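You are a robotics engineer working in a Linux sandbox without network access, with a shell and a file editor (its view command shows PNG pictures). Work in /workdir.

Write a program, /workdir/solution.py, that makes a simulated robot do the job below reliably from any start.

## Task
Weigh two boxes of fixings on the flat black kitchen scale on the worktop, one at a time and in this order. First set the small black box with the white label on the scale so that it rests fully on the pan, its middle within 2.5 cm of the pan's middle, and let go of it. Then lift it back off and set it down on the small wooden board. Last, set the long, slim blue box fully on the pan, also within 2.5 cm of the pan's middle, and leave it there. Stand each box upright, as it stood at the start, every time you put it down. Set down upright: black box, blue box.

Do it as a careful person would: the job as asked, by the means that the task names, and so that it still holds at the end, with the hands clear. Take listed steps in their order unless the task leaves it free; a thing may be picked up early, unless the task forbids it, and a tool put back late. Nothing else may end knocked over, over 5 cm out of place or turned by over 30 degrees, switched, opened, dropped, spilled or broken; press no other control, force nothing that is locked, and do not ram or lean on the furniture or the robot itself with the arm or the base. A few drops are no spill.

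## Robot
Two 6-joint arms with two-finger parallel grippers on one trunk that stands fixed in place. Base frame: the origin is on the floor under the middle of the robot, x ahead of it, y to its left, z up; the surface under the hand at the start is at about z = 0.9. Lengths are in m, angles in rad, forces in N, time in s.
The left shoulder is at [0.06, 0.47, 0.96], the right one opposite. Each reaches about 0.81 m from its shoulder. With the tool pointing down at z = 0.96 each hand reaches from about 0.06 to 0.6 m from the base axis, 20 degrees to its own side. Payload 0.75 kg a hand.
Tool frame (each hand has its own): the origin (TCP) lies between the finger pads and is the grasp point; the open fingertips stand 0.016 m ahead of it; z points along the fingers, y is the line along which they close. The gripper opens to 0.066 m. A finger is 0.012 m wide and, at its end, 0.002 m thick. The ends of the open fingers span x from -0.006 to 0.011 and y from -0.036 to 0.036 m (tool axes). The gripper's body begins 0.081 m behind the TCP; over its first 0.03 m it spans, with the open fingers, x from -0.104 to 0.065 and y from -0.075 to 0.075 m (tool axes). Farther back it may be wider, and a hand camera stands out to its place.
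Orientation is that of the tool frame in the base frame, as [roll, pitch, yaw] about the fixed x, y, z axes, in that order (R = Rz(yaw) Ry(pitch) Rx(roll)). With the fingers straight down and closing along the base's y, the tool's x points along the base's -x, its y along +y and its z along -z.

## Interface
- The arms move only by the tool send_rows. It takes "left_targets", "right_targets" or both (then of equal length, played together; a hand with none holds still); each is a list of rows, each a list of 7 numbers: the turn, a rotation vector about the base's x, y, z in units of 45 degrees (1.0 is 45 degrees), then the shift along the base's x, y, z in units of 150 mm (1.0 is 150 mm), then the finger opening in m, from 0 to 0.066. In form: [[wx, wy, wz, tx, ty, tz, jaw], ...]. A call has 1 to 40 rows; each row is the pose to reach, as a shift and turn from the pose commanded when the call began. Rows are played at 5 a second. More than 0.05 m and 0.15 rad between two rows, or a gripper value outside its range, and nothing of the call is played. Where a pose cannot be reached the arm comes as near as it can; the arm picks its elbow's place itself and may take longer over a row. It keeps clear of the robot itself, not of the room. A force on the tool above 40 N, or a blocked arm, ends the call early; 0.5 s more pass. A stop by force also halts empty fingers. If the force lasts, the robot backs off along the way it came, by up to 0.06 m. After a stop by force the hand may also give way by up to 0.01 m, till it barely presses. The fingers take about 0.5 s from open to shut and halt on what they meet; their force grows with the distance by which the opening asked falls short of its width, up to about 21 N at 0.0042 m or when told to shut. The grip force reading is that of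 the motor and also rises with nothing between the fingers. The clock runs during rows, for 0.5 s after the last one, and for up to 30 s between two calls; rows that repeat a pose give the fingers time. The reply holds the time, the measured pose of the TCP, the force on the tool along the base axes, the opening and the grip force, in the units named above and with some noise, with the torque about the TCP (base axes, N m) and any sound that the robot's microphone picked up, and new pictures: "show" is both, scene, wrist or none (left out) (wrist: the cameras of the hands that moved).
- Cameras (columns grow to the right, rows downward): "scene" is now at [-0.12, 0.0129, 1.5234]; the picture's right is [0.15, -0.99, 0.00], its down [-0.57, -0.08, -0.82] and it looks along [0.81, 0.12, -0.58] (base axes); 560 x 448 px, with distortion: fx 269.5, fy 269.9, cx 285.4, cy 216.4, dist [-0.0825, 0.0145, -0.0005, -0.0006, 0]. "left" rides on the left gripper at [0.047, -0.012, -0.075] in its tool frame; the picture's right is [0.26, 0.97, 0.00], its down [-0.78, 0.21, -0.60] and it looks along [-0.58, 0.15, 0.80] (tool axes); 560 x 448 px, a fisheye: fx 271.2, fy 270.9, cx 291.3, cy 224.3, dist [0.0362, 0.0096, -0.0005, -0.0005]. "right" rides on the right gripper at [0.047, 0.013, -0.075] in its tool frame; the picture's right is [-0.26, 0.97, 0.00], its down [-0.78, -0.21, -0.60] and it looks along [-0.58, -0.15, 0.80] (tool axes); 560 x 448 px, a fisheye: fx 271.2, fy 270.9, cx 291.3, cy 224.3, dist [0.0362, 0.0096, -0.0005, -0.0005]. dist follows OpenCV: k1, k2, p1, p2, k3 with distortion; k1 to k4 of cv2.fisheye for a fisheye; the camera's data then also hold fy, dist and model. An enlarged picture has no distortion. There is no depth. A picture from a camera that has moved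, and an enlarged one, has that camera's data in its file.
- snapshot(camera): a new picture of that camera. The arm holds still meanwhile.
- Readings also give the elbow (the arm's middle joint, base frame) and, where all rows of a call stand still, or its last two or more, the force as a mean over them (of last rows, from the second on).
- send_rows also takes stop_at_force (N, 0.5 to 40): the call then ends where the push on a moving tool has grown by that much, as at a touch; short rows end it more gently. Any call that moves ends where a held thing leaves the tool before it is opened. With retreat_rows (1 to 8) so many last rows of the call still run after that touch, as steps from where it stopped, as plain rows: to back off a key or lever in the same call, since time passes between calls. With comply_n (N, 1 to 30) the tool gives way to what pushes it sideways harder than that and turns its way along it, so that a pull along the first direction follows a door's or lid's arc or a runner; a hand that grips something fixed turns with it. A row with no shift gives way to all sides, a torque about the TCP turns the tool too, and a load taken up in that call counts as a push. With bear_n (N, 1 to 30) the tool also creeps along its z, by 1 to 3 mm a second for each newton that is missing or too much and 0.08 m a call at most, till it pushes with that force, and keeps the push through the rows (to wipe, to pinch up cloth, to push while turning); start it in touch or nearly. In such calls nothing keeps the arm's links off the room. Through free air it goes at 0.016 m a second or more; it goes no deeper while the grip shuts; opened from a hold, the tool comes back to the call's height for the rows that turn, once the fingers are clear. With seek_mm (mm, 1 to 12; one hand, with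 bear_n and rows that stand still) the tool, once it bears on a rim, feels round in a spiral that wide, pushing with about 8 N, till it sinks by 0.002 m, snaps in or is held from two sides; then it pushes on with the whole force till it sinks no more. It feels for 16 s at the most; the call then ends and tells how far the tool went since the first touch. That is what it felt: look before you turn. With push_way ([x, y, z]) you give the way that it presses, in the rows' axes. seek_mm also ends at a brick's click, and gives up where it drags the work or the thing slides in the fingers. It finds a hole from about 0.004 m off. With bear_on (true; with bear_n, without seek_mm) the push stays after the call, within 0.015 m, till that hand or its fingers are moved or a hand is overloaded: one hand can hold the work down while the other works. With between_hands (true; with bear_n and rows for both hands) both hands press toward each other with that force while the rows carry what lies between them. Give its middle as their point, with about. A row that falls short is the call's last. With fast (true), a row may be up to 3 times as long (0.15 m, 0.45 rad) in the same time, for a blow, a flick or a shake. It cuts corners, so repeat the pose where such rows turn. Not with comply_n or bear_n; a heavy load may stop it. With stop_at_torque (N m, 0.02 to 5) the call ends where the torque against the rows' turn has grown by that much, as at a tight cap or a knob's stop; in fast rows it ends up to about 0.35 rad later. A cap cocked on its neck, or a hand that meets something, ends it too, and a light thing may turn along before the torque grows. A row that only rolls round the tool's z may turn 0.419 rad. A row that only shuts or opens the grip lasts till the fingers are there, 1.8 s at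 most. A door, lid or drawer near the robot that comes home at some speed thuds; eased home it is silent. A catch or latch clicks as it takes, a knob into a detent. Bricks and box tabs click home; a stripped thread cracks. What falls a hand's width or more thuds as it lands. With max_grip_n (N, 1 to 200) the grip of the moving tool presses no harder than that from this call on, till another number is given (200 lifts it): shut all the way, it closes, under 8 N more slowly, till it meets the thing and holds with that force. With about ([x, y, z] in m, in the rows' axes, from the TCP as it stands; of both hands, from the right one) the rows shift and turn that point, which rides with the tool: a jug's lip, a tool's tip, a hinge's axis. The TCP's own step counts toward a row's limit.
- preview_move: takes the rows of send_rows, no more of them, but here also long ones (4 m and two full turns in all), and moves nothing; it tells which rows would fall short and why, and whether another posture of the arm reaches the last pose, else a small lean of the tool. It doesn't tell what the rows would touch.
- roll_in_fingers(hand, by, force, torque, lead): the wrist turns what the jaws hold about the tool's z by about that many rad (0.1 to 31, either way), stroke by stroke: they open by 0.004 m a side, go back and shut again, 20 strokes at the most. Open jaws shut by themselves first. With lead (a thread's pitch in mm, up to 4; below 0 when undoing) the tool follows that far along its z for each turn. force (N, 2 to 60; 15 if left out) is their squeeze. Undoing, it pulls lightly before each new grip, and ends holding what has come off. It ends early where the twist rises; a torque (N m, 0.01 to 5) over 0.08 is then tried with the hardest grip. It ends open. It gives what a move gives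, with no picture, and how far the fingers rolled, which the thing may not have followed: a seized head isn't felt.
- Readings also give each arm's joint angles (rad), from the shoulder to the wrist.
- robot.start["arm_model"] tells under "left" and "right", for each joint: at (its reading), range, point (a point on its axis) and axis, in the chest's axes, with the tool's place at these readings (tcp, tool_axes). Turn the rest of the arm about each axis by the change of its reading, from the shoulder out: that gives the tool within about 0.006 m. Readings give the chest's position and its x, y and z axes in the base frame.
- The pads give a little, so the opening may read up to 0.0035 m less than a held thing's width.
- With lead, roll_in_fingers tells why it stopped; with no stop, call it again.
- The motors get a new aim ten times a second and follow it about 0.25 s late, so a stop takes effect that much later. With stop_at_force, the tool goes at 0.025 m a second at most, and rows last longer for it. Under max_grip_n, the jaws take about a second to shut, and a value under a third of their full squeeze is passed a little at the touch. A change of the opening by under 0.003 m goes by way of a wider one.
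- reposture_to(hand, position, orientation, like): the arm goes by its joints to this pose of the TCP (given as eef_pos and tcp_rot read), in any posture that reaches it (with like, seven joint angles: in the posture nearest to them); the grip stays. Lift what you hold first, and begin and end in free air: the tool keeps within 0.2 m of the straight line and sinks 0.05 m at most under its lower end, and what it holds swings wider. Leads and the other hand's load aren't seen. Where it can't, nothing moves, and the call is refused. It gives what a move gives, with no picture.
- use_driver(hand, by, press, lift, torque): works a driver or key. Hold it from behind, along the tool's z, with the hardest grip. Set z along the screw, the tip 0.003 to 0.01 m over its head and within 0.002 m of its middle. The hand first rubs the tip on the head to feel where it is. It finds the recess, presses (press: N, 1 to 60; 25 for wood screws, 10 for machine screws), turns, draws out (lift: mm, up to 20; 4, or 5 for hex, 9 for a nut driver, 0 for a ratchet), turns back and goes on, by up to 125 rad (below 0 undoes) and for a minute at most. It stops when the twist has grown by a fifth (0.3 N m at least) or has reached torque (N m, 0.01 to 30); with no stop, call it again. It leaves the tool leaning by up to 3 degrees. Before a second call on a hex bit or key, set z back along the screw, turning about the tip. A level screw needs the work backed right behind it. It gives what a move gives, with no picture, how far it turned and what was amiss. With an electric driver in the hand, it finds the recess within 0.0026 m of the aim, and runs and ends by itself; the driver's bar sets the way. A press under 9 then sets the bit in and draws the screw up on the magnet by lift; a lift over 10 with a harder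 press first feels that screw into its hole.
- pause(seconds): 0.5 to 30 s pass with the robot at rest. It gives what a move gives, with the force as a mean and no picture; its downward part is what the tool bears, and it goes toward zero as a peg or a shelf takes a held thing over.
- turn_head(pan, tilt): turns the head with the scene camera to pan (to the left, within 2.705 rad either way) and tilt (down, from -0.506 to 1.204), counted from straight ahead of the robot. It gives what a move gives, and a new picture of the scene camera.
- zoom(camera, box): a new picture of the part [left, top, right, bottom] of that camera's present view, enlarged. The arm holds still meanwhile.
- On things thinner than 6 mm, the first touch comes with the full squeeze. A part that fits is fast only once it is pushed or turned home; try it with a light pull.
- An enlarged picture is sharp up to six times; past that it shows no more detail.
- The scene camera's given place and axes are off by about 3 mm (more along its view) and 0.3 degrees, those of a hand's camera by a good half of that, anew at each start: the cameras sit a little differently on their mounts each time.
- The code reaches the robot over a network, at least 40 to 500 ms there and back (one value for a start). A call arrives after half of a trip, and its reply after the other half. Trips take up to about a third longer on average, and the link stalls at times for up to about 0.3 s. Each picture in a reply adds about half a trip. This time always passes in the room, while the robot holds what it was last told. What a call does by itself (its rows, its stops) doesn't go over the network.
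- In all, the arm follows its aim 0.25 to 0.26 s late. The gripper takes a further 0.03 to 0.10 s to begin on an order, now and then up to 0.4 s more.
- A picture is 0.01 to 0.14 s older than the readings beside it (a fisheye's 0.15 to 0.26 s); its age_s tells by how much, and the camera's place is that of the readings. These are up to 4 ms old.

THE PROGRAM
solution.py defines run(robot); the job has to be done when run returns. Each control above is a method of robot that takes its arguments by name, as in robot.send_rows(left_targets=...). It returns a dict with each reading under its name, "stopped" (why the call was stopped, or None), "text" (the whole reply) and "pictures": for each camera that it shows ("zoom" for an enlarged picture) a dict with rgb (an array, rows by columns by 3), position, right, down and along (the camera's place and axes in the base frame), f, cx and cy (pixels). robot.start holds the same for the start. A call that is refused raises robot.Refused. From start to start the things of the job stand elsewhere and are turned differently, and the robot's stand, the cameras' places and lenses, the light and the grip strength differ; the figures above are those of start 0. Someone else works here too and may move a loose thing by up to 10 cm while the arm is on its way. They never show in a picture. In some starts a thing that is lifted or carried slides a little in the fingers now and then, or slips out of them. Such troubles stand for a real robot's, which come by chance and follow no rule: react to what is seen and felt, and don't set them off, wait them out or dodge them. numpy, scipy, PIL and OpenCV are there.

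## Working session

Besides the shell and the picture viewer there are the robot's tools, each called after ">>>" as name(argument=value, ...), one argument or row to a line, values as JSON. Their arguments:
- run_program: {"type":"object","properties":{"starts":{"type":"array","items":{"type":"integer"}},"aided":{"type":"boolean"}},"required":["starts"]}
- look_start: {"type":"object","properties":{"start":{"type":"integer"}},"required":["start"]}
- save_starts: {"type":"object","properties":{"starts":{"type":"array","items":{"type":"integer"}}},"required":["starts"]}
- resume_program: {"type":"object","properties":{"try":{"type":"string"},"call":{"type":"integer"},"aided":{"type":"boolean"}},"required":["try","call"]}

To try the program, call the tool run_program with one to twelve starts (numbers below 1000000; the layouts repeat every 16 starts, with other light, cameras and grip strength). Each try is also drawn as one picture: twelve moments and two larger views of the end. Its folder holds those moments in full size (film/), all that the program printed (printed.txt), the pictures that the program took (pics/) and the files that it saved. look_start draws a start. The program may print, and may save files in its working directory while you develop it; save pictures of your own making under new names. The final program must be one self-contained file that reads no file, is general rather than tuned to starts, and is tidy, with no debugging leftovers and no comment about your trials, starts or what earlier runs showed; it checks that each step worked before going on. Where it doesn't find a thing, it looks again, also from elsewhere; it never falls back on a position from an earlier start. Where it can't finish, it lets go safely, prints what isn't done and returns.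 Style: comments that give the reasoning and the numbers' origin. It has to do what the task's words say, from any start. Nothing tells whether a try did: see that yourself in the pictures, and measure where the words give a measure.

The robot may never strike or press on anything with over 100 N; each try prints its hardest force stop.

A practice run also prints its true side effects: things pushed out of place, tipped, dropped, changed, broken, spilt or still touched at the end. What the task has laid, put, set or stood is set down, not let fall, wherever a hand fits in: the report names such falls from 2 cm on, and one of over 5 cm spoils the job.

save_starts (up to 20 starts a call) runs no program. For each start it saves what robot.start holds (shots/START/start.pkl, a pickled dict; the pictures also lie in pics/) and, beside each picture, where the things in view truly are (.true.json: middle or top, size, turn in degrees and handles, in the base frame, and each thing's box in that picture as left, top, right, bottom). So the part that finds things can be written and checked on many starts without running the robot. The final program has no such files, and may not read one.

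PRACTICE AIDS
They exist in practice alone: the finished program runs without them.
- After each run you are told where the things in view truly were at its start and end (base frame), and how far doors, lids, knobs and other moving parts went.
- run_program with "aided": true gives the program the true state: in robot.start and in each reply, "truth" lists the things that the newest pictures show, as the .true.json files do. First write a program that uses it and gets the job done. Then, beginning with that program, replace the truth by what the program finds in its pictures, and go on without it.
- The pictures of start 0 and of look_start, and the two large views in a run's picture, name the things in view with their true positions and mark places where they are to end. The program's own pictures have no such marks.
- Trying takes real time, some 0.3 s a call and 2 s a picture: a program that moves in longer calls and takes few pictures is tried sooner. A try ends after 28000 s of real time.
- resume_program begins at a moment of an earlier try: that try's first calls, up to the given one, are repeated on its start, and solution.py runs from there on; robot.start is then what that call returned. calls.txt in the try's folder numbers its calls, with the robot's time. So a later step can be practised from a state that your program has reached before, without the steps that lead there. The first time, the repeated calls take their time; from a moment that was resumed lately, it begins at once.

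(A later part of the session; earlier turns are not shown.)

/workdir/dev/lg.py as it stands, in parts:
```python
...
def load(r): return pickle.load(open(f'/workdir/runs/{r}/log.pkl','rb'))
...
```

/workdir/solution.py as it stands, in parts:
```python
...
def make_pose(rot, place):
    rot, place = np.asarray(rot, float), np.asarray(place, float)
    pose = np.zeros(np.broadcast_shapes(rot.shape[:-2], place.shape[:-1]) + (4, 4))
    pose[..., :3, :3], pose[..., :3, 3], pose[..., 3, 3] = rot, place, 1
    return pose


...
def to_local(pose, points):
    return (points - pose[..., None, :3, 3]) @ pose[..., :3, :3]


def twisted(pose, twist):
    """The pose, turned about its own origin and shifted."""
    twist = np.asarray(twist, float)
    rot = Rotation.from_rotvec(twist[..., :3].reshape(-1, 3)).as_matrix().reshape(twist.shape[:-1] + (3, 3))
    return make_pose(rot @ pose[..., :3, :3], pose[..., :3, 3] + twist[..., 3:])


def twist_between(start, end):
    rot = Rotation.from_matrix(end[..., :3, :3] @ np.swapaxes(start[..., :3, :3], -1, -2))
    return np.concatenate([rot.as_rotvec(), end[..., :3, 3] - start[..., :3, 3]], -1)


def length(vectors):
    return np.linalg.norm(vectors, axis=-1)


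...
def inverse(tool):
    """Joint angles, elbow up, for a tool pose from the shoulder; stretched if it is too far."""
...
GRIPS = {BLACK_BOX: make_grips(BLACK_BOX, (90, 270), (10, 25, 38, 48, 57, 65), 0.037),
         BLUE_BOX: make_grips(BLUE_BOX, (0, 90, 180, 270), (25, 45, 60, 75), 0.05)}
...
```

>>> run_program(
  starts=[89,95,90,91,92,93,76,77,78,79,96,97],
  aided=true,
)

```text
start 89: the program ran to its end; ended at 278 s after 148 calls; force stops 0; side effects: none; picture: runs/017_start89/film.png
truly, at the start (base frame, m): brad box middle [0.336, -0.015, 0.942], turned -90.0 degrees; kitchen scale pan top [0.448, -0.246, 0.918], turned -90.0 degrees; veneered panel middle [0.614, 0.018, 0.909], turned -127.0 degrees; shim box middle [0.381, 0.165, 1.01], turned -81.0 degrees; kitchen scale tare button middle [0.344, -0.301, 0.919], slid to -0.0 (shut 0.0, open 0.002); kitchen scale middle [0.43, -0.246, 0.909], turned -90.0 degrees; dishwasher start button middle [0.293, -0.108, 0.78], slid to -0.0 (shut 0.0, open 0.004)
truly, at the end (base frame, m): brad box middle [0.616, 0.022, 0.96], turned -30.0 degrees; kitchen scale pan top [0.448, -0.246, 0.918], turned -90.0 degrees; veneered panel middle [0.614, 0.018, 0.909], turned -127.0 degrees; shim box middle [0.448, -0.246, 1.028], turned -80.0 degrees; kitchen scale tare button middle [0.344, -0.301, 0.919], slid to -0.0 (shut 0.0, open 0.002); kitchen scale middle [0.43, -0.246, 0.909], turned -90.0 degrees; screw clamp middle [0.599, 0.388, 1.471], turned -90.0 degrees; clamp pad middle [0.629, 0.388, 1.455], slid to 0.0001 (shut -0.012, open 0.008); clamp arm middle [0.591, 0.388, 1.499], slid to 0.0 (shut -0.031, open 0.055)
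truly, parts that move: kitchen scale tare button slides from 0 (shut) to 2 (open) mm: -0 at the start, -0 to -0 on the way, -0 at the end; dishwasher start button slides from 0 (shut) to 4 (open) mm: -0 at the start, -0 to -0 on the way, -0 at the end; clamp pad slides from -12 (shut) to 8 (open) mm: 0.1 at the start, 0.1 to 0.1 on the way, 0.1 at the end; clamp arm slides from -31 (shut) to 55 (open) mm: 0 at the start, 0 to 0 on the way, 0 at the end
Done: the black box was weighed and stands on the board, the blue box on the scale.

start 95: the program ran to its end; ended at 267 s after 136 calls; force stops 0; side effects: none; picture: runs/017_start95/film.png
truly, at the start (base frame, m): brad box middle [0.354, -0.006, 0.942], turned -90.0 degrees; kitchen scale pan top [0.498, -0.213, 0.918], turned -90.0 degrees; veneered panel middle [0.623, 0.009, 0.909], turned -92.0 degrees; shim box middle [0.374, 0.191, 1.01], turned -4.0 degrees; kitchen scale tare button middle [0.394, -0.268, 0.919], slid to -0.0 (shut 0.0, open 0.002); kitchen scale middle [0.48, -0.213, 0.909], turned -90.0 degrees; dishwasher start button middle [0.343, -0.208, 0.78], slid to -0.0 (shut 0.0, open 0.004)
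truly, at the end (base frame, m): brad box middle [0.625, -0.003, 0.96], turned -70.0 degrees; kitchen scale pan top [0.498, -0.213, 0.918], turned -90.0 degrees; veneered panel middle [0.622, 0.009, 0.909], turned -92.0 degrees; shim box middle [0.497, -0.212, 1.028], turned -3.0 degrees; kitchen scale tare button middle [0.394, -0.268, 0.919], slid to -0.0 (shut 0.0, open 0.002); kitchen scale middle [0.48, -0.213, 0.909], turned -90.0 degrees; screw clamp middle [0.649, 0.288, 1.471], turned -90.0 degrees
truly, parts that move: kitchen scale tare button slides from 0 (shut) to 2 (open) mm: -0 at the start, -0 to -0 on the way, -0 at the end; dishwasher start button slides from 0 (shut) to 4 (open) mm: -0 at the start, -0 to -0 on the way, -0 at the end; clamp pad slides from -12 (shut) to 8 (open) mm: 0.1 at the start, 0.1 to 0.1 on the way, 0.1 at the end; clamp arm slides from -31 (shut) to 55 (open) mm: 0 at the start, 0 to 0 on the way, 0 at the end
Done: the black box was weighed and stands on the board, the blue box on the scale.

start 90: the program ran to its end; ended at 318 s after 185 calls; force stops 0; side effects: none; picture: runs/017_start90/film.png
truly, at the start (base frame, m): brad box middle [0.375, -0.006, 0.942], turned -90.0 degrees; kitchen scale pan top [0.448, -0.145, 0.918], turned -90.0 degrees; veneered panel middle [0.53, 0.177, 0.909], turned 162.0 degrees; shim box middle [0.365, 0.212, 1.01], turned 121.0 degrees; kitchen scale tare button middle [0.344, -0.2, 0.919], slid to -0.0 (shut 0.0, open 0.002); kitchen scale middle [0.43, -0.145, 0.909], turned -90.0 degrees; dishwasher start button middle [0.293, -0.208, 0.78], slid to -0.0 (shut 0.0, open 0.004)
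truly, at the end (base frame, m): brad box middle [0.532, 0.178, 0.96], turned -51.0 degrees; kitchen scale pan top [0.448, -0.145, 0.918], turned -90.0 degrees; veneered panel middle [0.53, 0.177, 0.909], turned 162.0 degrees; shim box middle [0.448, -0.147, 1.028], turned 142.0 degrees; kitchen scale tare button middle [0.344, -0.2, 0.919], slid to -0.0 (shut 0.0, open 0.002); screw clamp middle [0.599, 0.288, 1.471], turned -90.0 degrees; kitchen scale middle [0.43, -0.145, 0.909], turned -90.0 degrees; clamp arm middle [0.591, 0.288, 1.499], slid to 0.0 (shut -0.031, open 0.055); screw clamp middle [0.599, 0.642, 1.476], turned -90.0 degrees; dishwasher start button middle [0.293, -0.208, 0.78], slid to -0.0 (shut 0.0, open 0.004)
truly, parts that move: kitchen scale tare button slides from 0 (shut) to 2 (open) mm: -0 at the start, -0 to -0 on the way, -0 at the end; dishwasher start button slides from 0 (shut) to 4 (open) mm: -0 at the start, -0 to -0 on the way, -0 at the end; clamp pad slides from -12 (shut) to 8 (open) mm: 0.1 at the start, 0.1 to 0.1 on the way, 0.1 at the end; clamp arm slides from -31 (shut) to 55 (open) mm: 0 at the start, 0 to 0 on the way, 0 at the end
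Done: the black box was weighed and stands on the board, the blue box on the scale.

start 91: the program ran to its end; ended at 427 s after 223 calls; force stops 0; side effects: none; picture: runs/017_start91/film.png
truly, at the start (base frame, m): brad box middle [0.374, 0.077, 0.942], turned -90.0 degrees; kitchen scale pan top [0.448, -0.071, 0.918], turned -90.0 degrees; veneered panel middle [0.658, 0.235, 0.909], turned -77.0 degrees; shim box middle [0.379, 0.181, 1.01], turned 9.0 degrees; kitchen scale tare button middle [0.344, -0.126, 0.919], slid to -0.0 (shut 0.0, open 0.002); kitchen scale middle [0.43, -0.071, 0.909], turned -90.0 degrees; dishwasher start button middle [0.293, -0.208, 0.78], slid to -0.0 (shut 0.0, open 0.004); screw clamp middle [0.599, 0.288, 1.471], turned -90.0 degrees
truly, at the end (base frame, m): brad box middle [0.66, 0.235, 0.96], turned -91.0 degrees; kitchen scale pan top [0.448, -0.071, 0.918], turned -90.0 degrees; veneered panel middle [0.658, 0.235, 0.909], turned -77.0 degrees; shim box middle [0.448, -0.071, 1.028], turned -13.0 degrees; screw clamp middle [0.599, 0.288, 1.471], turned -90.0 degrees; kitchen scale tare button middle [0.344, -0.126, 0.919], slid to -0.0 (shut 0.0, open 0.002); clamp pad middle [0.628, 0.288, 1.455], slid to 0.0001 (shut -0.012, open 0.008); clamp arm middle [0.591, 0.288, 1.499], slid to 0.0 (shut -0.031, open 0.055); kitchen scale middle [0.43, -0.071, 0.909], turned -90.0 degrees
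truly, parts that move: kitchen scale tare button slides from 0 (shut) to 2 (open) mm: -0 at the start, -0 to -0 on the way, -0 at the end; dishwasher start button slides from 0 (shut) to 4 (open) mm: -0 at the start, -0 to -0 on the way, -0 at the end; clamp pad slides from -12 (shut) to 8 (open) mm: 0.1 at the start, 0.1 to 0.1 on the way, 0.1 at the end; clamp arm slides from -31 (shut) to 55 (open) mm: 0 at the start, 0 to 0 on the way, 0 at the end; clamp handle turns from -2160 (shut) to 1440 (open) degrees: 21.6 at the start, 21.6 to 21.6 on the way, 21.6 at the end
Done: the black box was weighed and stands on the board, the blue box on the scale.

start 92: the program ran to its end; ended at 414 s after 190 calls; force stops 0; side effects: none; picture: runs/017_start92/film.png
truly, at the start (base frame, m): brad box middle [0.307, -0.083, 0.942], turned -90.0 degrees; kitchen scale pan top [0.448, -0.225, 0.918], turned -90.0 degrees; veneered panel middle [0.649, 0.076, 0.909], turned -107.0 degrees; shim box middle [0.332, 0.143, 1.01], turned -144.0 degrees; kitchen scale tare button middle [0.344, -0.28, 0.919], slid to -0.0 (shut 0.0, open 0.002); kitchen scale middle [0.43, -0.225, 0.909], turned -90.0 degrees; screw clamp middle [0.599, 0.642, 1.476], turned -90.0 degrees; screw clamp middle [0.599, 0.288, 1.471], turned -90.0 degrees
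truly, at the end (base frame, m): brad box middle [0.651, 0.073, 0.96], turned 30.0 degrees; kitchen scale pan top [0.448, -0.225, 0.918], turned -90.0 degrees; veneered panel middle [0.649, 0.076, 0.909], turned -107.0 degrees; shim box middle [0.453, -0.224, 1.028], turned -124.0 degrees; kitchen scale tare button middle [0.344, -0.28, 0.919], slid to -0.0 (shut 0.0, open 0.002); kitchen scale middle [0.43, -0.225, 0.909], turned -90.0 degrees; screw clamp middle [0.599, 0.288, 1.471], turned -90.0 degrees; clamp arm middle [0.591, 0.288, 1.499], slid to 0.0 (shut -0.031, open 0.055); clamp pad middle [0.628, 0.288, 1.455], slid to 0.0001 (shut -0.012, open 0.008); screw clamp middle [0.599, 0.642, 1.476], turned -90.0 degrees
truly, parts that move: kitchen scale tare button slides from 0 (shut) to 2 (open) mm: -0 at the start, -0 to -0 on the way, -0 at the end; clamp pad slides from -12 (shut) to 8 (open) mm: 0.1 at the start, 0.1 to 0.1 on the way, 0.1 at the end; clamp arm slides from -31 (shut) to 55 (open) mm: 0 at the start, 0 to 0 on the way, 0 at the end; dishwasher start button slides from 0 (shut) to 4 (open) mm: -0 at the start, -0 to -0 on the way, -0 at the end; clamp handle turns from -2160 (shut) to 1440 (open) degrees: 21.6 at the start, 21.6 to 21.6 on the way, 21.6 at the end
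Done: the black box was weighed and stands on the board, the blue box on the scale.

start 93: the program ran to its end; ended at 309 s after 172 calls; force stops 0; side effects: none; picture: runs/017_start93/film.png
truly, at the start (base frame, m): brad box middle [0.404, 0.066, 0.942], turned -90.0 degrees; kitchen scale pan top [0.498, -0.062, 0.918], turned -90.0 degrees; veneered panel middle [0.697, 0.147, 0.909], turned -164.0 degrees; shim box middle [0.413, 0.209, 1.01], turned 79.0 degrees; kitchen scale tare button middle [0.394, -0.117, 0.919], slid to -0.0 (shut 0.0, open 0.002); kitchen scale middle [0.48, -0.062, 0.909], turned -90.0 degrees; dishwasher start button middle [0.343, -0.208, 0.78], slid to -0.0 (shut 0.0, open 0.004); screw clamp middle [0.649, 0.288, 1.471], turned -90.0 degrees
truly, at the end (base frame, m): brad box middle [0.699, 0.146, 0.96], turned -91.0 degrees; kitchen scale pan top [0.498, -0.062, 0.918], turned -90.0 degrees; veneered panel middle [0.697, 0.147, 0.909], turned -164.0 degrees; shim box middle [0.496, -0.062, 1.028], turned 60.0 degrees; kitchen scale tare button middle [0.394, -0.117, 0.919], slid to -0.0 (shut 0.0, open 0.002); screw clamp middle [0.649, 0.288, 1.471], turned -90.0 degrees
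truly, parts that move: kitchen scale tare button slides from 0 (shut) to 2 (open) mm: -0 at the start, -0 to -0 on the way, -0 at the end; dishwasher start button slides from 0 (shut) to 4 (open) mm: -0 at the start, -0 to -0 on the way, -0 at the end; clamp pad slides from -12 (shut) to 8 (open) mm: 0.1 at the start, 0.1 to 0.1 on the way, 0.1 at the end; clamp arm slides from -31 (shut) to 55 (open) mm: 0 at the start, 0 to 0 on the way, 0 at the end; clamp handle turns from -2160 (shut) to 1440 (open) degrees: 21.6 at the start, 21.6 to 21.6 on the way, 21.6 at the end
Done: the black box was weighed and stands on the board, the blue box on the scale.

start 76: the program ran to its end; ended at 353 s after 188 calls; force stops 0; side effects: none; picture: runs/017_start76/film.png
truly, at the start (base frame, m): brad box middle [0.307, -0.083, 0.942], turned -90.0 degrees; kitchen scale pan top [0.448, -0.225, 0.918], turned -90.0 degrees; veneered panel middle [0.649, 0.076, 0.909], turned -107.0 degrees; shim box middle [0.332, 0.143, 1.01], turned -144.0 degrees; kitchen scale tare button middle [0.344, -0.28, 0.919], slid to -0.0 (shut 0.0, open 0.002); kitchen scale middle [0.43, -0.225, 0.909], turned -90.0 degrees; dishwasher start button middle [0.293, -0.208, 0.78], slid to -0.0 (shut 0.0, open 0.004)
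truly, at the end (base frame, m): brad box middle [0.65, 0.075, 0.96], turned 30.0 degrees; kitchen scale pan top [0.448, -0.225, 0.918], turned -90.0 degrees; veneered panel middle [0.649, 0.076, 0.909], turned -107.0 degrees; shim box middle [0.452, -0.225, 1.028], turned -124.0 degrees; kitchen scale tare button middle [0.344, -0.28, 0.919], slid to -0.0 (shut 0.0, open 0.002); kitchen scale middle [0.43, -0.225, 0.909], turned -90.0 degrees; screw clamp middle [0.599, 0.288, 1.471], turned -90.0 degrees; clamp arm middle [0.591, 0.288, 1.499], slid to 0.0 (shut -0.031, open 0.055); clamp pad middle [0.628, 0.288, 1.455], slid to 0.0001 (shut -0.012, open 0.008); screw clamp middle [0.599, 0.642, 1.476], turned -90.0 degrees
truly, parts that move: kitchen scale tare button slides from 0 (shut) to 2 (open) mm: -0 at the start, -0 to -0 on the way, -0 at the end; dishwasher start button slides from 0 (shut) to 4 (open) mm: -0 at the start, -0 to -0 on the way, -0 at the end; clamp pad slides from -12 (shut) to 8 (open) mm: 0.1 at the start, 0.1 to 0.1 on the way, 0.1 at the end; clamp arm slides from -31 (shut) to 55 (open) mm: 0 at the start, 0 to 0 on the way, 0 at the end; clamp handle turns from -2160 (shut) to 1440 (open) degrees: 21.6 at the start, 21.6 to 21.6 on the way, 21.6 at the end
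Done: the black box was weighed and stands on the board, the blue box on the scale.

start 77: the program ran to its end; ended at 486 s after 247 calls; force stops 0; side effects: none; picture: runs/017_start77/film.png
truly, at the start (base frame, m): brad box middle [0.404, 0.066, 0.942], turned -90.0 degrees; kitchen scale pan top [0.498, -0.062, 0.918], turned -90.0 degrees; veneered panel middle [0.697, 0.147, 0.909], turned -164.0 degrees; shim box middle [0.413, 0.209, 1.01], turned 79.0 degrees; kitchen scale tare button middle [0.394, -0.117, 0.919], slid to -0.0 (shut 0.0, open 0.002); kitchen scale middle [0.48, -0.062, 0.909], turned -90.0 degrees; dishwasher start button middle [0.343, -0.208, 0.78], slid to -0.0 (shut 0.0, open 0.004)
truly, at the end (base frame, m): brad box middle [0.694, 0.161, 0.96], turned -78.0 degrees; kitchen scale pan top [0.498, -0.062, 0.918], turned -90.0 degrees; veneered panel middle [0.697, 0.147, 0.909], turned -164.0 degrees; shim box middle [0.498, -0.063, 1.028], turned -31.0 degrees; kitchen scale tare button middle [0.394, -0.117, 0.919], slid to -0.0 (shut 0.0, open 0.002); screw clamp middle [0.649, 0.288, 1.471], turned -90.0 degrees
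truly, parts that move: kitchen scale tare button slides from 0 (shut) to 2 (open) mm: -0 at the start, -0 to -0 on the way, -0 at the end; dishwasher start button slides from 0 (shut) to 4 (open) mm: -0 at the start, -0 to -0 on the way, -0 at the end; clamp pad slides from -12 (shut) to 8 (open) mm: 0.1 at the start, 0.1 to 0.1 on the way, 0.1 at the end; clamp arm slides from -31 (shut) to 55 (open) mm: 0 at the start, 0 to 0 on the way, 0 at the end; clamp handle turns from -2160 (shut) to 1440 (open) degrees: 21.6 at the start, 21.6 to 21.6 on the way, 21.6 at the end; clamp arm slides from -31 (shut) to 65 (open) mm: 0 at the start, 0 to 0 on the way, 0 at the end
Starting afresh: the black box has slid in the fingers.
Starting afresh: the blue box has slid in the fingers.
Done: the black box was weighed and stands on the board, the blue box on the scale.

start 78: the program ran to its end; ended at 390 s after 219 calls; force stops 0; side effects: none; picture: runs/017_start78/film.png
truly, at the start (base frame, m): brad box middle [0.434, -0.063, 0.942], turned -90.0 degrees; kitchen scale pan top [0.548, -0.23, 0.918], turned -90.0 degrees; veneered panel middle [0.676, 0.107, 0.909], turned 66.0 degrees; shim box middle [0.422, 0.035, 1.01], turned -175.0 degrees; kitchen scale tare button middle [0.444, -0.285, 0.919], slid to -0.0 (shut 0.0, open 0.002); kitchen scale middle [0.53, -0.23, 0.909], turned -90.0 degrees; dishwasher start button middle [0.343, -0.258, 0.78], slid to -0.0 (shut 0.0, open 0.004); screw clamp middle [0.649, 0.592, 1.476], turned -90.0 degrees
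truly, at the end (base frame, m): brad box middle [0.678, 0.106, 0.96], turned -109.0 degrees; kitchen scale pan top [0.548, -0.23, 0.918], turned -90.0 degrees; veneered panel middle [0.676, 0.107, 0.909], turned 66.0 degrees; shim box middle [0.547, -0.231, 1.028], turned -174.0 degrees; kitchen scale tare button middle [0.444, -0.285, 0.919], slid to -0.0 (shut 0.0, open 0.002); kitchen scale middle [0.53, -0.23, 0.909], turned -90.0 degrees; screw clamp middle [0.649, 0.238, 1.471], turned -90.0 degrees; dishwasher start button middle [0.343, -0.258, 0.78], slid to -0.0 (shut 0.0, open 0.004)
truly, parts that move: kitchen scale tare button slides from 0 (shut) to 2 (open) mm: -0 at the start, -0 to -0 on the way, -0 at the end; dishwasher start button slides from 0 (shut) to 4 (open) mm: -0 at the start, -0 to -0 on the way, -0 at the end; clamp pad slides from -12 (shut) to 8 (open) mm: 0.1 at the start, 0.1 to 0.1 on the way, 0.1 at the end; clamp arm slides from -31 (shut) to 55 (open) mm: 0 at the start, 0 to 0 on the way, 0 at the end; clamp handle turns from -2160 (shut) to 1440 (open) degrees: 21.6 at the start, 21.6 to 21.6 on the way, 21.6 at the end
Done: the black box was weighed and stands on the board, the blue box on the scale.

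start 79: the program ran to its end; ended at 427 s after 209 calls; force stops 0; side effects: none; picture: runs/017_start79/film.png
truly, at the start (base frame, m): brad box middle [0.354, -0.006, 0.942], turned -90.0 degrees; kitchen scale pan top [0.498, -0.213, 0.918], turned -90.0 degrees; veneered panel middle [0.623, 0.009, 0.909], turned -92.0 degrees; shim box middle [0.374, 0.191, 1.01], turned -4.0 degrees; kitchen scale tare button middle [0.394, -0.268, 0.919], slid to -0.0 (shut 0.0, open 0.002); kitchen scale middle [0.48, -0.213, 0.909], turned -90.0 degrees; dishwasher start button middle [0.343, -0.208, 0.78], slid to -0.0 (shut 0.0, open 0.004)
truly, at the end (base frame, m): brad box middle [0.625, 0.01, 0.96], turned -63.0 degrees; kitchen scale pan top [0.498, -0.213, 0.918], turned -90.0 degrees; veneered panel middle [0.623, 0.009, 0.909], turned -92.0 degrees; shim box middle [0.497, -0.213, 1.028], turned -3.0 degrees; kitchen scale tare button middle [0.394, -0.268, 0.919], slid to -0.0 (shut 0.0, open 0.002); kitchen scale middle [0.48, -0.213, 0.909], turned -90.0 degrees; screw clamp middle [0.649, 0.288, 1.471], turned -90.0 degrees
truly, parts that move: kitchen scale tare button slides from 0 (shut) to 2 (open) mm: -0 at the start, -0 to -0 on the way, -0 at the end; dishwasher start button slides from 0 (shut) to 4 (open) mm: -0 at the start, -0 to -0 on the way, -0 at the end; clamp pad slides from -12 (shut) to 8 (open) mm: 0.1 at the start, 0.1 to 0.1 on the way, 0.1 at the end; clamp arm slides from -31 (shut) to 55 (open) mm: 0 at the start, 0 to 0 on the way, 0 at the end
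Starting afresh: the black box has slid in the fingers.
Starting afresh: something holds the right arm back.
Done: the black box was weighed and stands on the board, the blue box on the scale.

start 96: the program ran to its end; ended at 344 s after 152 calls; force stops 0; side effects: none; picture: runs/017_start96/film.png
truly, at the start (base frame, m): brad box middle [0.358, 0.021, 0.942], turned -90.0 degrees; kitchen scale pan top [0.498, -0.23, 0.918], turned -90.0 degrees; veneered panel middle [0.615, -0.01, 0.909], turned -10.0 degrees; shim box middle [0.403, 0.157, 1.01], turned 154.0 degrees; kitchen scale tare button middle [0.394, -0.285, 0.919], slid to -0.0 (shut 0.0, open 0.002); kitchen scale middle [0.48, -0.23, 0.909], turned -90.0 degrees; dishwasher start button middle [0.293, -0.258, 0.78], slid to -0.0 (shut 0.0, open 0.004)
truly, at the end (base frame, m): brad box middle [0.616, -0.009, 0.96], turned -66.0 degrees; kitchen scale pan top [0.498, -0.23, 0.918], turned -90.0 degrees; veneered panel middle [0.615, -0.01, 0.909], turned -10.0 degrees; shim box middle [0.497, -0.232, 1.028], turned 155.0 degrees; kitchen scale tare button middle [0.394, -0.285, 0.919], slid to -0.0 (shut 0.0, open 0.002); kitchen scale middle [0.48, -0.23, 0.909], turned -90.0 degrees; screw clamp middle [0.599, 0.238, 1.471], turned -90.0 degrees; screw clamp middle [0.599, 0.592, 1.476], turned -90.0 degrees; clamp pad middle [0.628, 0.238, 1.455], slid to 0.0001 (shut -0.012, open 0.008); clamp arm middle [0.591, 0.238, 1.499], slid to 0.0 (shut -0.031, open 0.055); work glove middle [0.643, -0.298, 1.463]
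truly, parts that move: kitchen scale tare button slides from 0 (shut) to 2 (open) mm: -0 at the start, -0 to -0 on the way, -0 at the end; dishwasher start button slides from 0 (shut) to 4 (open) mm: -0 at the start, -0 to -0 on the way, -0 at the end; clamp pad slides from -12 (shut) to 8 (open) mm: 0.1 at the start, 0.1 to 0.1 on the way, 0.1 at the end; clamp arm slides from -31 (shut) to 55 (open) mm: 0 at the start, 0 to 0 on the way, 0 at the end
Starting afresh: the right hand does not see the things where they were.
Done: the black box was weighed and stands on the board, the blue box on the scale.

start 97: the program ran to its end; ended at 432 s after 219 calls; force stops 0; side effects: none; picture: runs/017_start97/film.png
truly, at the start (base frame, m): brad box middle [0.346, 0.084, 0.942], turned -90.0 degrees; kitchen scale pan top [0.491, -0.08, 0.918], turned -90.0 degrees; veneered panel middle [0.587, 0.219, 0.909], turned -179.0 degrees; shim box middle [0.369, 0.22, 1.01], turned 115.0 degrees; kitchen scale tare button middle [0.387, -0.135, 0.919], slid to -0.0 (shut 0.0, open 0.002); kitchen scale middle [0.473, -0.08, 0.909], turned -90.0 degrees; dishwasher start button middle [0.293, -0.108, 0.78], slid to -0.0 (shut 0.0, open 0.004)
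truly, at the end (base frame, m): brad box middle [0.59, 0.222, 0.96], turned -86.0 degrees; kitchen scale pan top [0.491, -0.08, 0.918], turned -90.0 degrees; veneered panel middle [0.588, 0.219, 0.909], turned -179.0 degrees; shim box middle [0.49, -0.082, 1.028], turned 54.0 degrees; screw clamp middle [0.599, 0.388, 1.471], turned -90.0 degrees; kitchen scale tare button middle [0.387, -0.135, 0.919], slid to -0.0 (shut 0.0, open 0.002); clamp pad middle [0.628, 0.388, 1.455], slid to 0.0001 (shut -0.012, open 0.008); clamp arm middle [0.591, 0.388, 1.499], slid to 0.0 (shut -0.031, open 0.055); kitchen scale middle [0.473, -0.08, 0.909], turned -90.0 degrees
truly, parts that move: kitchen scale tare button slides from 0 (shut) to 2 (open) mm: -0 at the start, -0 to -0 on the way, -0 at the end; dishwasher start button slides from 0 (shut) to 4 (open) mm: -0 at the start, -0 to -0 on the way, -0 at the end; clamp pad slides from -12 (shut) to 8 (open) mm: 0.1 at the start, 0.1 to 0.1 on the way, 0.1 at the end; clamp arm slides from -31 (shut) to 55 (open) mm: 0 at the start, 0 to 0 on the way, 0 at the end; clamp handle turns from -2160 (shut) to 1440 (open) degrees: 21.6 at the start, 21.6 to 21.6 on the way, 21.6 at the end
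Starting afresh: the black box has slid in the fingers.
Done: the black box was weighed and stands on the board, the blue box on the scale.
```

```bash
cd /workdir/dev; python3 ev.py 017; grep -n "SETBACK" ../runs/017_start79/trace.txt; awk '/holds the right/{for(i=NR-28;i<NR;i++)print substr(a[i],1,210); print; c=14; next} {a[NR]=$0} c>0{print substr($0,1,210); c--}' ../runs/017_start79/trace.txt
```

```text
76  
77 106:hold blac 0.95/504 apart 28 tilt 1.0 foot 918 | 106:SETBACK the black box has slid in the fingers | 155:hold blac 1.00/584 apart 6 tilt 0.3 foot 934 | 190:hold blue 0.98/480 apart 51 tilt 3.6 foot 900 | 190:SETBACK the blue box has slid in the fingers 
78 113:hold blac 1.00/584 apart 5 tilt 0.3 foot 933 
79 75:hold blac 1.00/496 apart 8 tilt 0.7 foot 931 | 79:hold blac 0.94/528 apart 14 tilt 0.8 foot 920 | 79:SETBACK the black box has slid in the fingers | 154:SETBACK something holds the right arm back | 184:hold blue 1.00/680 apart 6 tilt 1.1 foot 918 
89 34:hold blac 0.94/1007 apart 5 tilt 1.2 foot 938 
90  
91  
92 29:hold blac 0.90/992 apart 6 tilt 1.3 foot 936 | 33:hold blac 0.91/740 apart 7 tilt 1.5 foot 933 | 79:hold blac 0.91/600 apart 6 tilt 1.7 foot 924 | 170:hold blue 0.95/336 apart 16 tilt 1.4 foot 937 
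93 71:hold blue 0.94/461 apart 6 tilt 0.8 foot 937 | 81:hold blue 0.94/459 apart 5 tilt 0.2 foot 901 | 115:hold blac 0.96/568 apart 12 tilt 1.8 foot 930 
95 27:hold blac 0.92/1111 apart 7 tilt 0.4 foot 933 | 30:hold blac 0.90/1021 apart 7 tilt 0.8 foot 929 
96 14:MOVED black [-30. -95.   0.] | 16:SETBACK the right hand does not see the things where they were | 128:hold blue 0.99/664 apart 5 tilt 0.8 foot 943 lscal=0.57@16 lblac=0.0@16
97 78:hold blue 0.95/465 apart 43 tilt 4.5 foot 899 | 85:hold blue 0.96/470 apart 5 tilt 0.5 foot 899 | 116:hold blac 0.93/703 apart 32 tilt 0.9 foot 910 | 116:SETBACK the black box has slid in the fingers 
149:[79 151s] SETBACK the black box has slid in the fingers
297:[154 312s] SETBACK something holds the right arm back
[141 291s] route 0.00 q3 0.80 q5 0.64
[141 291s] plan 2.24 right blue lean 75 az 87->87 [373.6 194.6]->[ 494.3 -211.6]
[142 291s]    fit locate blue 0.00/0 scal 0.92/399 boar 0.88/121 blac 0.96/252 strain 1.1 [ 0.   0.1  0.3 -1.4  0.8  0.4]
[142 291s] sight True 
[142 291s] route 0.00 q3 1.21 q5 0.63
[144 299s]    fit compare blue 0.98/515 strain 0.0  [ 0.  0.  0. -0. -0.  0.]
[144 299s]    fit compare scal 0.97/423 strain 0.0  [ 0.   0.  -0.  -0.1 -0.   0. ]
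[144 299s]    fit compare boar 0.94/183 strain 0.1  [ 0.   0.  -0.   0.3  0.2  0. ]
[144 299s]    fit compare blac 1.00/62 strain 0.4  [0.  0.  0.4 1.  0.3 0. ]
[145 299s]    fit locate blue 1.00/15 scal 0.00/0 boar 0.00/0 blac 0.00/0 strain 0.8 [ 0.  -0.1 -0.   1.4  0.2  0.7]
[145 299s] sight True 
[145 299s] route 0.00 q3 1.22 q5 0.63
[147 302s]    fit compare blue 0.98/515 strain 0.0  [ 0.  0.  0. -0. -0.  0.]
[147 302s]    fit compare scal 0.96/318 strain 0.1  [ 0.   0.  -0.  -0.4 -0.1  0. ]
[147 302s]    fit compare boar 0.68/27 strain 0.2  [ 0.   0.   0.1 -0.4 -0.3  0. ]
[147 302s]    fit compare boar 0.73/31 strain 0.6  [ 0.   0.   0.5 -1.  -8.3  0. ]
[147 302s]    fit compare blac 0.00/0 strain 0.0  [0. 0. 0. 0. 0. 0.]
[148 302s]    fit locate blue 1.00/568 scal 0.00/0 boar 0.00/0 blac 0.00/0 strain 1.2 [ 0.2  0.2  0.1  1.5  0.8 -1.3]
[148 302s] sight True 
[148 302s] route 0.00 q3 1.25 q5 0.61
[150 305s]    fit compare blue 0.98/515 strain 0.0  [ 0.  0. -0.  0.  0.  0.]
[150 305s]    fit compare scal 0.98/261 strain 0.2  [ 0.   0.  -0.  -0.5 -0.   0. ]
[150 305s]    fit compare boar 0.00/0 strain 0.0  [0. 0. 0. 0. 0. 0.]
[150 305s]    fit compare blac 0.00/0 strain 0.0  [0. 0. 0. 0. 0. 0.]
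[151 305s]    fit locate blue 0.99/724 scal 0.00/0 boar 0.00/0 blac 0.00/0 strain 0.9 [ 0.2  0.   0.1  0.6  0.1 -0.8]
[151 305s] sight True 
[153 309s]    fit locate blue 1.00/731 scal 0.00/0 boar 0.00/0 blac 0.00/0 strain 0.8 [ 0.  -0.1  0.2  0.4  0.2 -0.2]
[153 309s] sight True 
[154 312s] SETBACK something holds the right arm back
[158 319s] route 0.00 q3 1.24 q5 0.59
[159 321s] route 0.00 q3 1.20 q5 0.60
[161 328s] search blue box (374.7,195.8,1010.0) yaw 177.6 tilt 0.0 share 0.92/207 merit 157
[161 328s] search scale (477.4,-210.6,909.0) yaw -90.2 tilt 0.0 share 1.00/187 merit 173
[161 328s] search board (622.6,11.9,909.0) yaw -92.1 tilt 0.0 share 0.99/104 merit 95
[161 328s] search black box (624.6,12.8,960.5) yaw -63.0 tilt 0.0 share 0.98/171 merit 149
[162 328s] or_leaning no
[162 328s] or_leaning no
[162 328s] or_leaning no
[162 328s] or_leaning no
[162 328s]    fit compare blue 0.98/512 strain 0.7  [ 0.   0.  -0.8 -1.1 -1.2  0. ]
[162 328s]    fit compare scal 0.98/465 strain 0.5  [ 0.   0.  -0.1 -1.2 -1.   0. ]
[162 328s]    fit compare boar 0.97/254 strain 0.4  [ 0.   0.   0.1 -0.1 -1.2  0. ]
[162 328s]    fit compare blac 0.98/422 strain 0.6  [ 0.   0.  -0.3 -1.6 -1.1  0. ]
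```

```bash
cd /workdir/dev; python3 - <<'EOF'
import pickle,numpy as np,sys
sys.path.insert(0,'/workdir')
np.set_printoptions(precision=4,suppress=True,linewidth=200)
log,fits=pickle.load(open('../runs/017_start79/log.pkl','rb'))
for n,name,kw,r in log:
    if 148<=n<=158 or 168<=n<=180:
        if name=='send_rows':
            rows=np.array(kw.get('right_targets',kw.get('left_targets')))
            print(n,len(rows),'last row mm',(rows[-1,3:6]*150).round(1),'deg',(rows[-1,:3]*45).round(1),'pos',r['right_eef_pos'],'F',r['right_ft_force'],r['stopped'])
            print('     q',r['right_joint angles'])
        else: print(n,name)
EOF
grep -n "TRUTH blue" ../runs/017_start79/trace.txt | head; sed -n '312,350p' ../runs/017_start79/trace.txt | cut -c1-200 | grep -v compare
```

```text
148 snapshot
149 5 last row mm [  4.2   5.8 -55.7] deg [-4.5  3.  -0.8] pos [0.3737, 0.1024, 1.08] F [-0.6, 0.9, 4.4] None
     q [0.899, 0.489, 0.0, 1.281, 1.347, 0.609, -1.487]
150 zoom
151 snapshot
152 14 last row mm [ 3.2 49.3 -6.9] deg [ 0.5 -0.3  0.1] pos [0.3753, 0.151, 1.0651] F [-10.9, -16.0, 0.3] None
     q [0.951, 0.66, 0.0, 1.035, 1.218, 0.588, -1.318]
153 snapshot
154 6 last row mm [-3.2 -4.2 19.9] deg [ 1.4 -1.  -0.5] pos [0.3755, 0.1521, 1.0609] F [15.3, 20.6, -1.0] None
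     q [0.956, 0.66, 0.0, 1.051, 1.236, 0.565, -1.339]
155 1 last row mm [0. 0. 0.] deg [0. 0. 0.] pos [0.3754, 0.1521, 1.061] F [14.5, 19.4, -1.3] None
     q [0.956, 0.658, 0.0, 1.051, 1.236, 0.565, -1.339]
156 6 last row mm [  1.8 -12.9   4.2] deg [ 0.3  0.  -0.2] pos [0.3757, 0.1403, 1.0658] F [14.3, 20.1, -1.2] None
     q [0.942, 0.618, 0.0, 1.11, 1.267, 0.571, -1.375]
157 7 last row mm [ -1.6 -14.5   2.6] deg [ 0.  -0.   0.1] pos [0.3749, 0.1263, 1.0694] F [12.5, 19.1, -2.1] None
     q [0.927, 0.567, 0.0, 1.183, 1.307, 0.579, -1.428]
158 8 last row mm [ -1.9 -21.6   5.3] deg [-0.1 -0.1  0. ] pos [0.3736, 0.1042, 1.0781] F [13.1, 18.5, -0.8] None
     q [0.902, 0.492, 0.0, 1.283, 1.353, 0.595, -1.485]
168 zoom
169 snapshot
170 5 last row mm [ -0.    1.1 -53.8] deg [-4.3  3.4 -0.5] pos [0.3726, 0.1035, 1.0839] F [2.4, 1.2, 5.3] None
     q [0.901, 0.487, 0.0, 1.278, 1.346, 0.606, -1.484]
171 zoom
172 snapshot
173 14 last row mm [ 4.4 48.1 -8. ] deg [ 0.2 -0.3  0. ] pos [0.3766, 0.1509, 1.0687] F [-12.3, -18.8, -2.0] None
     q [0.953, 0.653, 0.0, 1.035, 1.203, 0.576, -1.306]
174 snapshot
175 6 last row mm [-4.2 -3.7 15.4] deg [ 1.3 -0.6 -0. ] pos [0.3757, 0.1512, 1.0674] F [11.0, 14.0, 0.6] None
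     q [0.955, 0.654, 0.0, 1.04, 1.216, 0.574, -1.319]
176 6 last row mm [-5.1 -4.8 17.5] deg [ 1.  -0.7  0.3] pos [0.3712, 0.1484, 1.0762] F [15.6, 20.5, -0.1] None
     q [0.955, 0.63, 0.0, 1.059, 1.23, 0.578, -1.332]
177 5 last row mm [ 3.3 -3.   9.1] deg [ 0.5 -0.6 -0.7] pos [0.3725, 0.1464, 1.0812] F [2.3, 4.0, -6.2] None
     q [0.953, 0.62, 0.0, 1.059, 1.22, 0.574, -1.321]
178 8 last row mm [  1.7  22.6 -17.2] deg [-0.6  0.4  0.2] pos [0.3732, 0.1618, 1.0936] F [-13.1, -18.8, -2.5] None
     q [0.97, 0.668, 0.0, 0.949, 1.161, 0.571, -1.251]
179 snapshot
180 5 last row mm [  2.    1.  -11.4] deg [-0.6  0.7  0.6] pos [0.3731, 0.1641, 1.0847] F [-10.0, -12.4, -0.1] None
     q [0.97, 0.684, 0.0, 0.948, 1.176, 0.574, -1.272]
3:[0 0s]       TRUTH blue box (0.374, 0.191, 1.01) -4.0 0
345:[182 380s]       TRUTH blue box (0.372, 0.191, 1.01) -4.0 1
347:[183 383s]       TRUTH blue box (0.367, 0.182, 1.028) -4.0 1
350:[185 383s]       TRUTH blue box (0.367, 0.182, 1.029) -4.0 1
357:[186 387s]       TRUTH blue box (0.427, 0.116, 1.059) -5.0 0
358:[187 390s]       TRUTH blue box (0.476, 0.017, 1.057) -6.0 1
359:[188 393s]       TRUTH blue box (0.507, -0.093, 1.059) -6.0 1
368:[191 396s]       TRUTH blue box (0.507, -0.153, 1.056) -5.0 1
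369:[192 398s]       TRUTH blue box (0.495, -0.217, 1.058) -3.0 1
377:[195 401s]       TRUTH blue box (0.495, -0.217, 1.049) -3.0 1
[162 328s] refresh None blue (373.6,194.6,1010.0) yaw 176.8 tilt 0.0; scal (476.3,-211.6,909.0) yaw -90.2 tilt 0.0; boar (622.5,10.7,909.0) yaw -92.1 tilt 0.0; blac (623.0,11.7,960.5) yaw -63.3 tilt 0
[162 328s] is_placed False black box scale [ 257.8 -195.8]
[162 328s] is_placed True black box board [ 1.1 11.9]
[162 328s] is_placed False blue box scale [ 423.9 -354. ]
[162 328s] route 0.00 q3 0.82 q5 0.63
[162 328s] plan 2.13 right blue lean 75 az 87->87 [373.6 194.6]->[ 494.3 -211.7]
[163 328s]    fit locate blue 0.00/0 scal 0.95/390 boar 0.86/120 blac 0.98/252 strain 1.3 [-0.3 -0.   0.  -1.4  0.7  0.4]
[163 328s] sight True 
[163 328s] route 0.00 q3 1.12 q5 0.63
[166 355s]    fit locate blue 0.00/0 scal 0.00/0 boar 0.00/0 blac 0.00/0 strain 0.0 [0. 0. 0. 0. 0. 0.]
[166 355s] sight True 
[166 355s] route 0.00 q3 1.13 q5 0.63
[169 358s]    fit locate blue 1.00/574 scal 0.00/0 boar 0.00/0 blac 0.00/0 strain 0.9 [ 0.2  0.2  0.1  0.7 -0.2  0.7]
[169 358s] sight True 
[169 358s] route 0.00 q3 1.21 q5 0.61
[172 361s]    fit locate blue 1.00/718 scal 0.00/0 boar 0.00/0 blac 0.00/0 strain 0.6 [ 0.1 -0.1  0.   0.1  0.2 -0.5]
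[172 361s] sight True 
[174 366s]    fit locate blue 1.00/724 scal 0.00/0 boar 0.00/0 blac 0.00/0 strain 0.7 [-0.1 -0.   0.1  0.3  0.2  0.3]
[174 366s] sight True 
[179 374s]    fit locate blue 1.00/656 scal 0.00/0 boar 0.00/0 blac 0.00/0 strain 0.4 [ 0.  -0.   0.   0.2  0.2  0. ]
[179 374s] sight True 
[182 380s]       TRUTH blue box (0.372, 0.191, 1.01) -4.0 1
[182 380s] pick width 0.0448 box (370.9,194.3,1010.0) yaw 176.9 tilt 0.5
[183 383s]       TRUTH blue box (0.367, 0.182, 1.028) -4.0 1
[184 383s]    fit check_hold blue 1.00/680 strain 2.4  [ 0.7 -1.5 -0.8  1.5  1.3  0.1]
[184 383s] check_hold HOLD blue 1.00/680 apart 6 width 0.0448 box (365.9,185.6,1028.5) yaw 176.3 tilt 1.1 foot 918
[185 383s]       TRUTH blue box (0.367, 0.182, 1.029) -4.0 1
```

```bash
cd /workdir/dev; cat > t27.py <<'EOF'
import pickle,numpy as np,sys,glob
sys.path.insert(0,'/workdir')
import solution as S
from scipy.spatial.transform import Rotation as R
np.set_printoptions(precision=1,suppress=True,linewidth=200)
for d in sorted(glob.glob('../runs/01[67]_start*')):
    log,fits=pickle.load(open(d+'/log.pkl','rb'))
    out=[]
    for arm,side in (('left',1),('right',-1)):
        sh=np.array([.06,.47*side,.96])
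        cmd=None; res=[]
        for n,name,kw,r in log:
            if name!='send_rows' or arm+'_targets' not in kw: continue
            rows=np.array(kw[arm+'_targets'])
            read=S.make_pose(R.from_euler('xyz',r[arm+'_tcp_rot']).as_matrix(),np.array(r[arm+'_eef_pos'])-sh)
            if cmd is None: cmd=read; continue
            tw=rows[:,:6]*np.repeat([np.pi/4,.15],3)
            path=S.inverse(S.twisted(cmd,np.vstack([np.zeros(6),tw])))
            cmd=S.twisted(cmd,tw[-1])
            e=S.inverse(cmd)-S.inverse(read)
            if r[arm+'_width']>.064: res.append(np.r_[n,e*1e3,(path[-1]-path[0])*1e3])
        res=np.array(res)
        if len(res)>12:
            # change of (cmd-actual) between successive calls whose joint 2/3 direction reverses
            o=[]
            for j in (0,1,2):
                de=np.diff(res[:,1+j]); rev=(res[1:,7+j]*res[:-1,7+j]<0)&(np.abs(res[1:,7:]).max(1)<250)&(np.diff(res[:,0])<4)
                o.append(np.abs(de[rev]).max()/2 if rev.any() else np.nan)
            out.append(f'{arm} {np.array(o)}')
    print(d[-11:],*out)
EOF
python3 t27.py
```

```text
016_start80 right [ 5.  19.9 12.8]
016_start81 left [ 4.4 23.8 16.6]
016_start82 left [ 4.4 21.  10.2] right [ 3.3 23.   7.4]
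016_start83 left [ 5.5 21.4 12.1] right [ 4.  26.6 19.3]
016_start84 right [ 4.2 19.7  9.4]
016_start85 left [ 4.8 22.2 13.6]
016_start86 left [ 5.7 21.9  9.6] right [ 3.5 27.2 22.5]
016_start87 right [ 4.9 25.4 16.8]
016_start88 left [ 2.4 20.8 20.1]
016_start89 right [ 3.3 28.1 13.3]
016_start94 left [ 1.8 21.6  3.7] right [ 2.4 25.  16. ]
016_start95 right [ 3.6 24.6 17.6]
017_start76 left [ 2.9 25.9 16.3] right [ 3.8 23.4 13.8]
017_start77 left [ 5.3 20.5 15.9]
017_start78 left [ 2.1 20.2  8.3] right [ 2.4 22.1  9.8]
017_start79 right [ 3.4 25.1 12.7]
017_start89 right [ 4.  28.6 11.6]
017_start90 left [ 4.  19.8 15. ] right [ 2.9 22.4  8.5]
017_start91 left [ 2.7 21.4 13.5] right [ 4.  23.3 12.9]
017_start92 left [ 0.4 23.   9.5] right [ 6.9 22.4 13.7]
017_start93 left [ 3.  23.5 11.2]
017_start95 right [ 4.7 25.7 12.3]
017_start96 right [ 2.8 18.2 14.1]
017_start97 left [ 5.9 19.8 13.7]
```

```bash
cd /workdir/dev; python3 - <<'EOF'
import pickle,numpy as np,sys
sys.path.insert(0,'/workdir')
import solution as S
from scipy.spatial.transform import Rotation as R
np.set_printoptions(precision=1,suppress=True,linewidth=200)
log,fits=pickle.load(open('../runs/017_start79/log.pkl','rb'))
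for f in fits:
    if f['who']=='locate' and f['n']>=148 and f['n']<182:
        p=f['pivot']; b=f['poses']['blue box']
        g=min(S.GRIPS[S.BLUE_BOX],key=lambda g:S.length(S.twist_between(p,b@g)[:3]))
        t=b@g; loc=S.to_local(t,p[None,:3,3])[0]
        print(f['n'],p[:3,3]*1e3,'in target tool axes',loc*1e3,S.twist_between(p,t)[:3]/S.DEG)
sh=np.array([.06,-.47,.96]); cmd=None
for n,name,kw,r in log:
    if name!='send_rows' or 'right_targets' not in kw: continue
    rows=np.array(kw['right_targets'])
    read=S.make_pose(R.from_euler('xyz',r['right_tcp_rot']).as_matrix(),np.array(r['right_eef_pos'])-sh)
    if cmd is None: cmd=read; continue
    tw=rows[:,:6]*np.repeat([np.pi/4,.15],3); q0=S.inverse(cmd)
    cmd=S.twisted(cmd,tw[-1])
    if 140<n<190: print(n,'dq cmd',(S.inverse(cmd)-q0)*1e3,'cmd-actual',(S.inverse(cmd)-S.inverse(read))*1e3)
EOF
```

```text
148 [ 364.5  101.  1137.4] in target tool axes [-36.8   3.8 -99.2] [-2.9  2.4 -0. ]
151 [ 370.1  107.  1080.6] in target tool axes [ 16.5  -1.5 -78.5] [ 1.4 -0.7  0.6]
153 [ 372.9  155.8 1065.6] in target tool axes [ 18.2  -1.5 -27.3] [ 1.3 -1.2  0.3]
163 [ 288.3 -385.8 1208.2] in target tool axes [ 475.1   52.5 -363.2] [-2.2  1.3 31.6]
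166 [ 364.4   97.6 1218.7] in target tool axes [-114.4    3.7 -123.5] [-10.3   8.7   0. ]
169 [ 370.4  106.7 1136.7] in target tool axes [-37.6  -1.8 -93.2] [-3.1  2.9  0.4]
172 [ 370.1  107.9 1083.8] in target tool axes [ 13.1  -1.4 -78.4] [ 0.8 -0.5  0.5]
174 [ 374.5  155.5 1068.8] in target tool axes [ 15.3  -3.1 -28.3] [ 1.2 -0.6  0.8]
179 [ 371.6  166.7 1094.6] in target tool axes [-12.5   0.5 -24.4] [-0.9  0.7  0.7]
143 dq cmd [  801.7   835.5  -410.   1025.4 -1103.   -760.4] cmd-actual [ 16.3   5.    0.7 -11.1 -50.7  -0.5]
146 dq cmd [  0.3 108.4  39.7 -15.5   2.4  29.8] cmd-actual [ 14.4   8.7   7.4 -17.7 -46.3   7.4]
149 dq cmd [  6.1  63.4  30.6 -11.4 -21.3   9. ] cmd-actual [ 16.   13.6  -1.3 -23.7 -49.1  19. ]
152 dq cmd [  51.2  169.3 -263.9 -147.4  -19.7  182.2] cmd-actual [ 14.3  12.9 -19.1 -42.4 -48.9  30.5]
154 dq cmd [  3.5 -42.   24.4  12.7 -16.7 -14. ] cmd-actual [ 12.5 -29.2  -9.8 -47.  -41.5  38. ]
155 dq cmd [0. 0. 0. 0. 0. 0.] cmd-actual [ 12.3 -28.9 -10.  -46.8 -41.4  37.7]
156 dq cmd [-16.4 -44.2  66.1  51.8   3.3 -57.7] cmd-actual [  9.3 -30.4  -3.1 -23.8 -44.7  15.4]
157 dq cmd [-14.7 -51.2  78.9  52.    7.  -62.9] cmd-actual [  9.7 -32.6   1.8 -16.6 -44.9   7.1]
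158 dq cmd [-23.4 -72.1 101.5  51.4  15.4 -66.2] cmd-actual [ 11.  -29.6   5.4  -3.8 -46.4  -6.4]
159 dq cmd [   3.5 -189.   -82.    -9.9    1.5   13.8] cmd-actual [ 16.  -37.3  13.3   5.3 -50.3 -15.7]
160 dq cmd [ -804.1  -778.4   419.3 -1032.7  1117.7   707.9] cmd-actual [ 73.5 -29.4  51.5 -73.2 -63.   42.9]
164 dq cmd [  796.8   898.3  -507.2  1019.6 -1098.6  -705.7] cmd-actual [ 17.2   5.1  -1.2 -21.  -55.    8.9]
167 dq cmd [  1.2  68.2  90.8 -16.4   1.   21.6] cmd-actual [ 15.3  12.5   0.1 -22.7 -47.   12.2]
170 dq cmd [  4.3  40.2  62.7   7.9 -14.4  -6.9] cmd-actual [ 14.9  15.2  -4.8 -31.1 -50.8  25.4]
173 dq cmd [  48.7  169.7 -263.  -155.   -17.3  188.3] cmd-actual [ 11.   18.1 -25.5 -40.9 -36.   33.1]
175 dq cmd [  2.1 -35.2  25.9  27.7  -7.6 -27.1] cmd-actual [ 12.4 -17.1  -6.5 -31.4 -41.6  22.8]
176 dq cmd [  0.9 -37.6  19.3   8.3   3.5  -9.3] cmd-actual [ 11.6 -30.4  -6.8 -35.5 -41.1  25.6]
177 dq cmd [ -4.3 -12.5  -2.6 -11.4  -6.8   9.4] cmd-actual [  9.9 -34.   -9.4 -35.8 -47.5  25.3]
178 dq cmd [  20.7   97.9 -121.2  -67.2   -1.9   78.7] cmd-actual [ 13.8  16.2 -20.4 -43.5 -43.5  31.9]
180 dq cmd [ -5.8  20.7  -7.   11.7  16.4 -10.9] cmd-actual [  7.7  21.1 -25.8 -47.5 -30.3  42. ]
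181 dq cmd [  20.1   81.6 -128.4  -93.4   18.3  113.3] cmd-actual [ 11.7  18.8 -34.2 -69.9 -26.5  58.6]
182 dq cmd [0. 0. 0. 0. 0. 0.] cmd-actual [ 10.   18.4 -29.3 -51.3 -32.1  39. ]
183 dq cmd [   0.4 -106.3    1.9 -101.2   42.9  120.1] cmd-actual [ 10.4 -51.1 -13.4 -43.3 -32.9  34.4]
186 dq cmd [-162.8 -103.4  119.4  151.1  104.8 -156.2] cmd-actual [ 11.1 -50.3   2.9 -29.8 -40.   23.5]
187 dq cmd [-204.7 -132.2  232.9  159.1  135.8 -216.2] cmd-actual [ 13.4 -51.2  14.5  -6.9 -51.7  -0.6]
188 dq cmd [-234.8 -102.9  175.1   81.2  205.9 -172.9] cmd-actual [ 12.4 -54.2  26.3   0.4 -51.4 -16.7]
```

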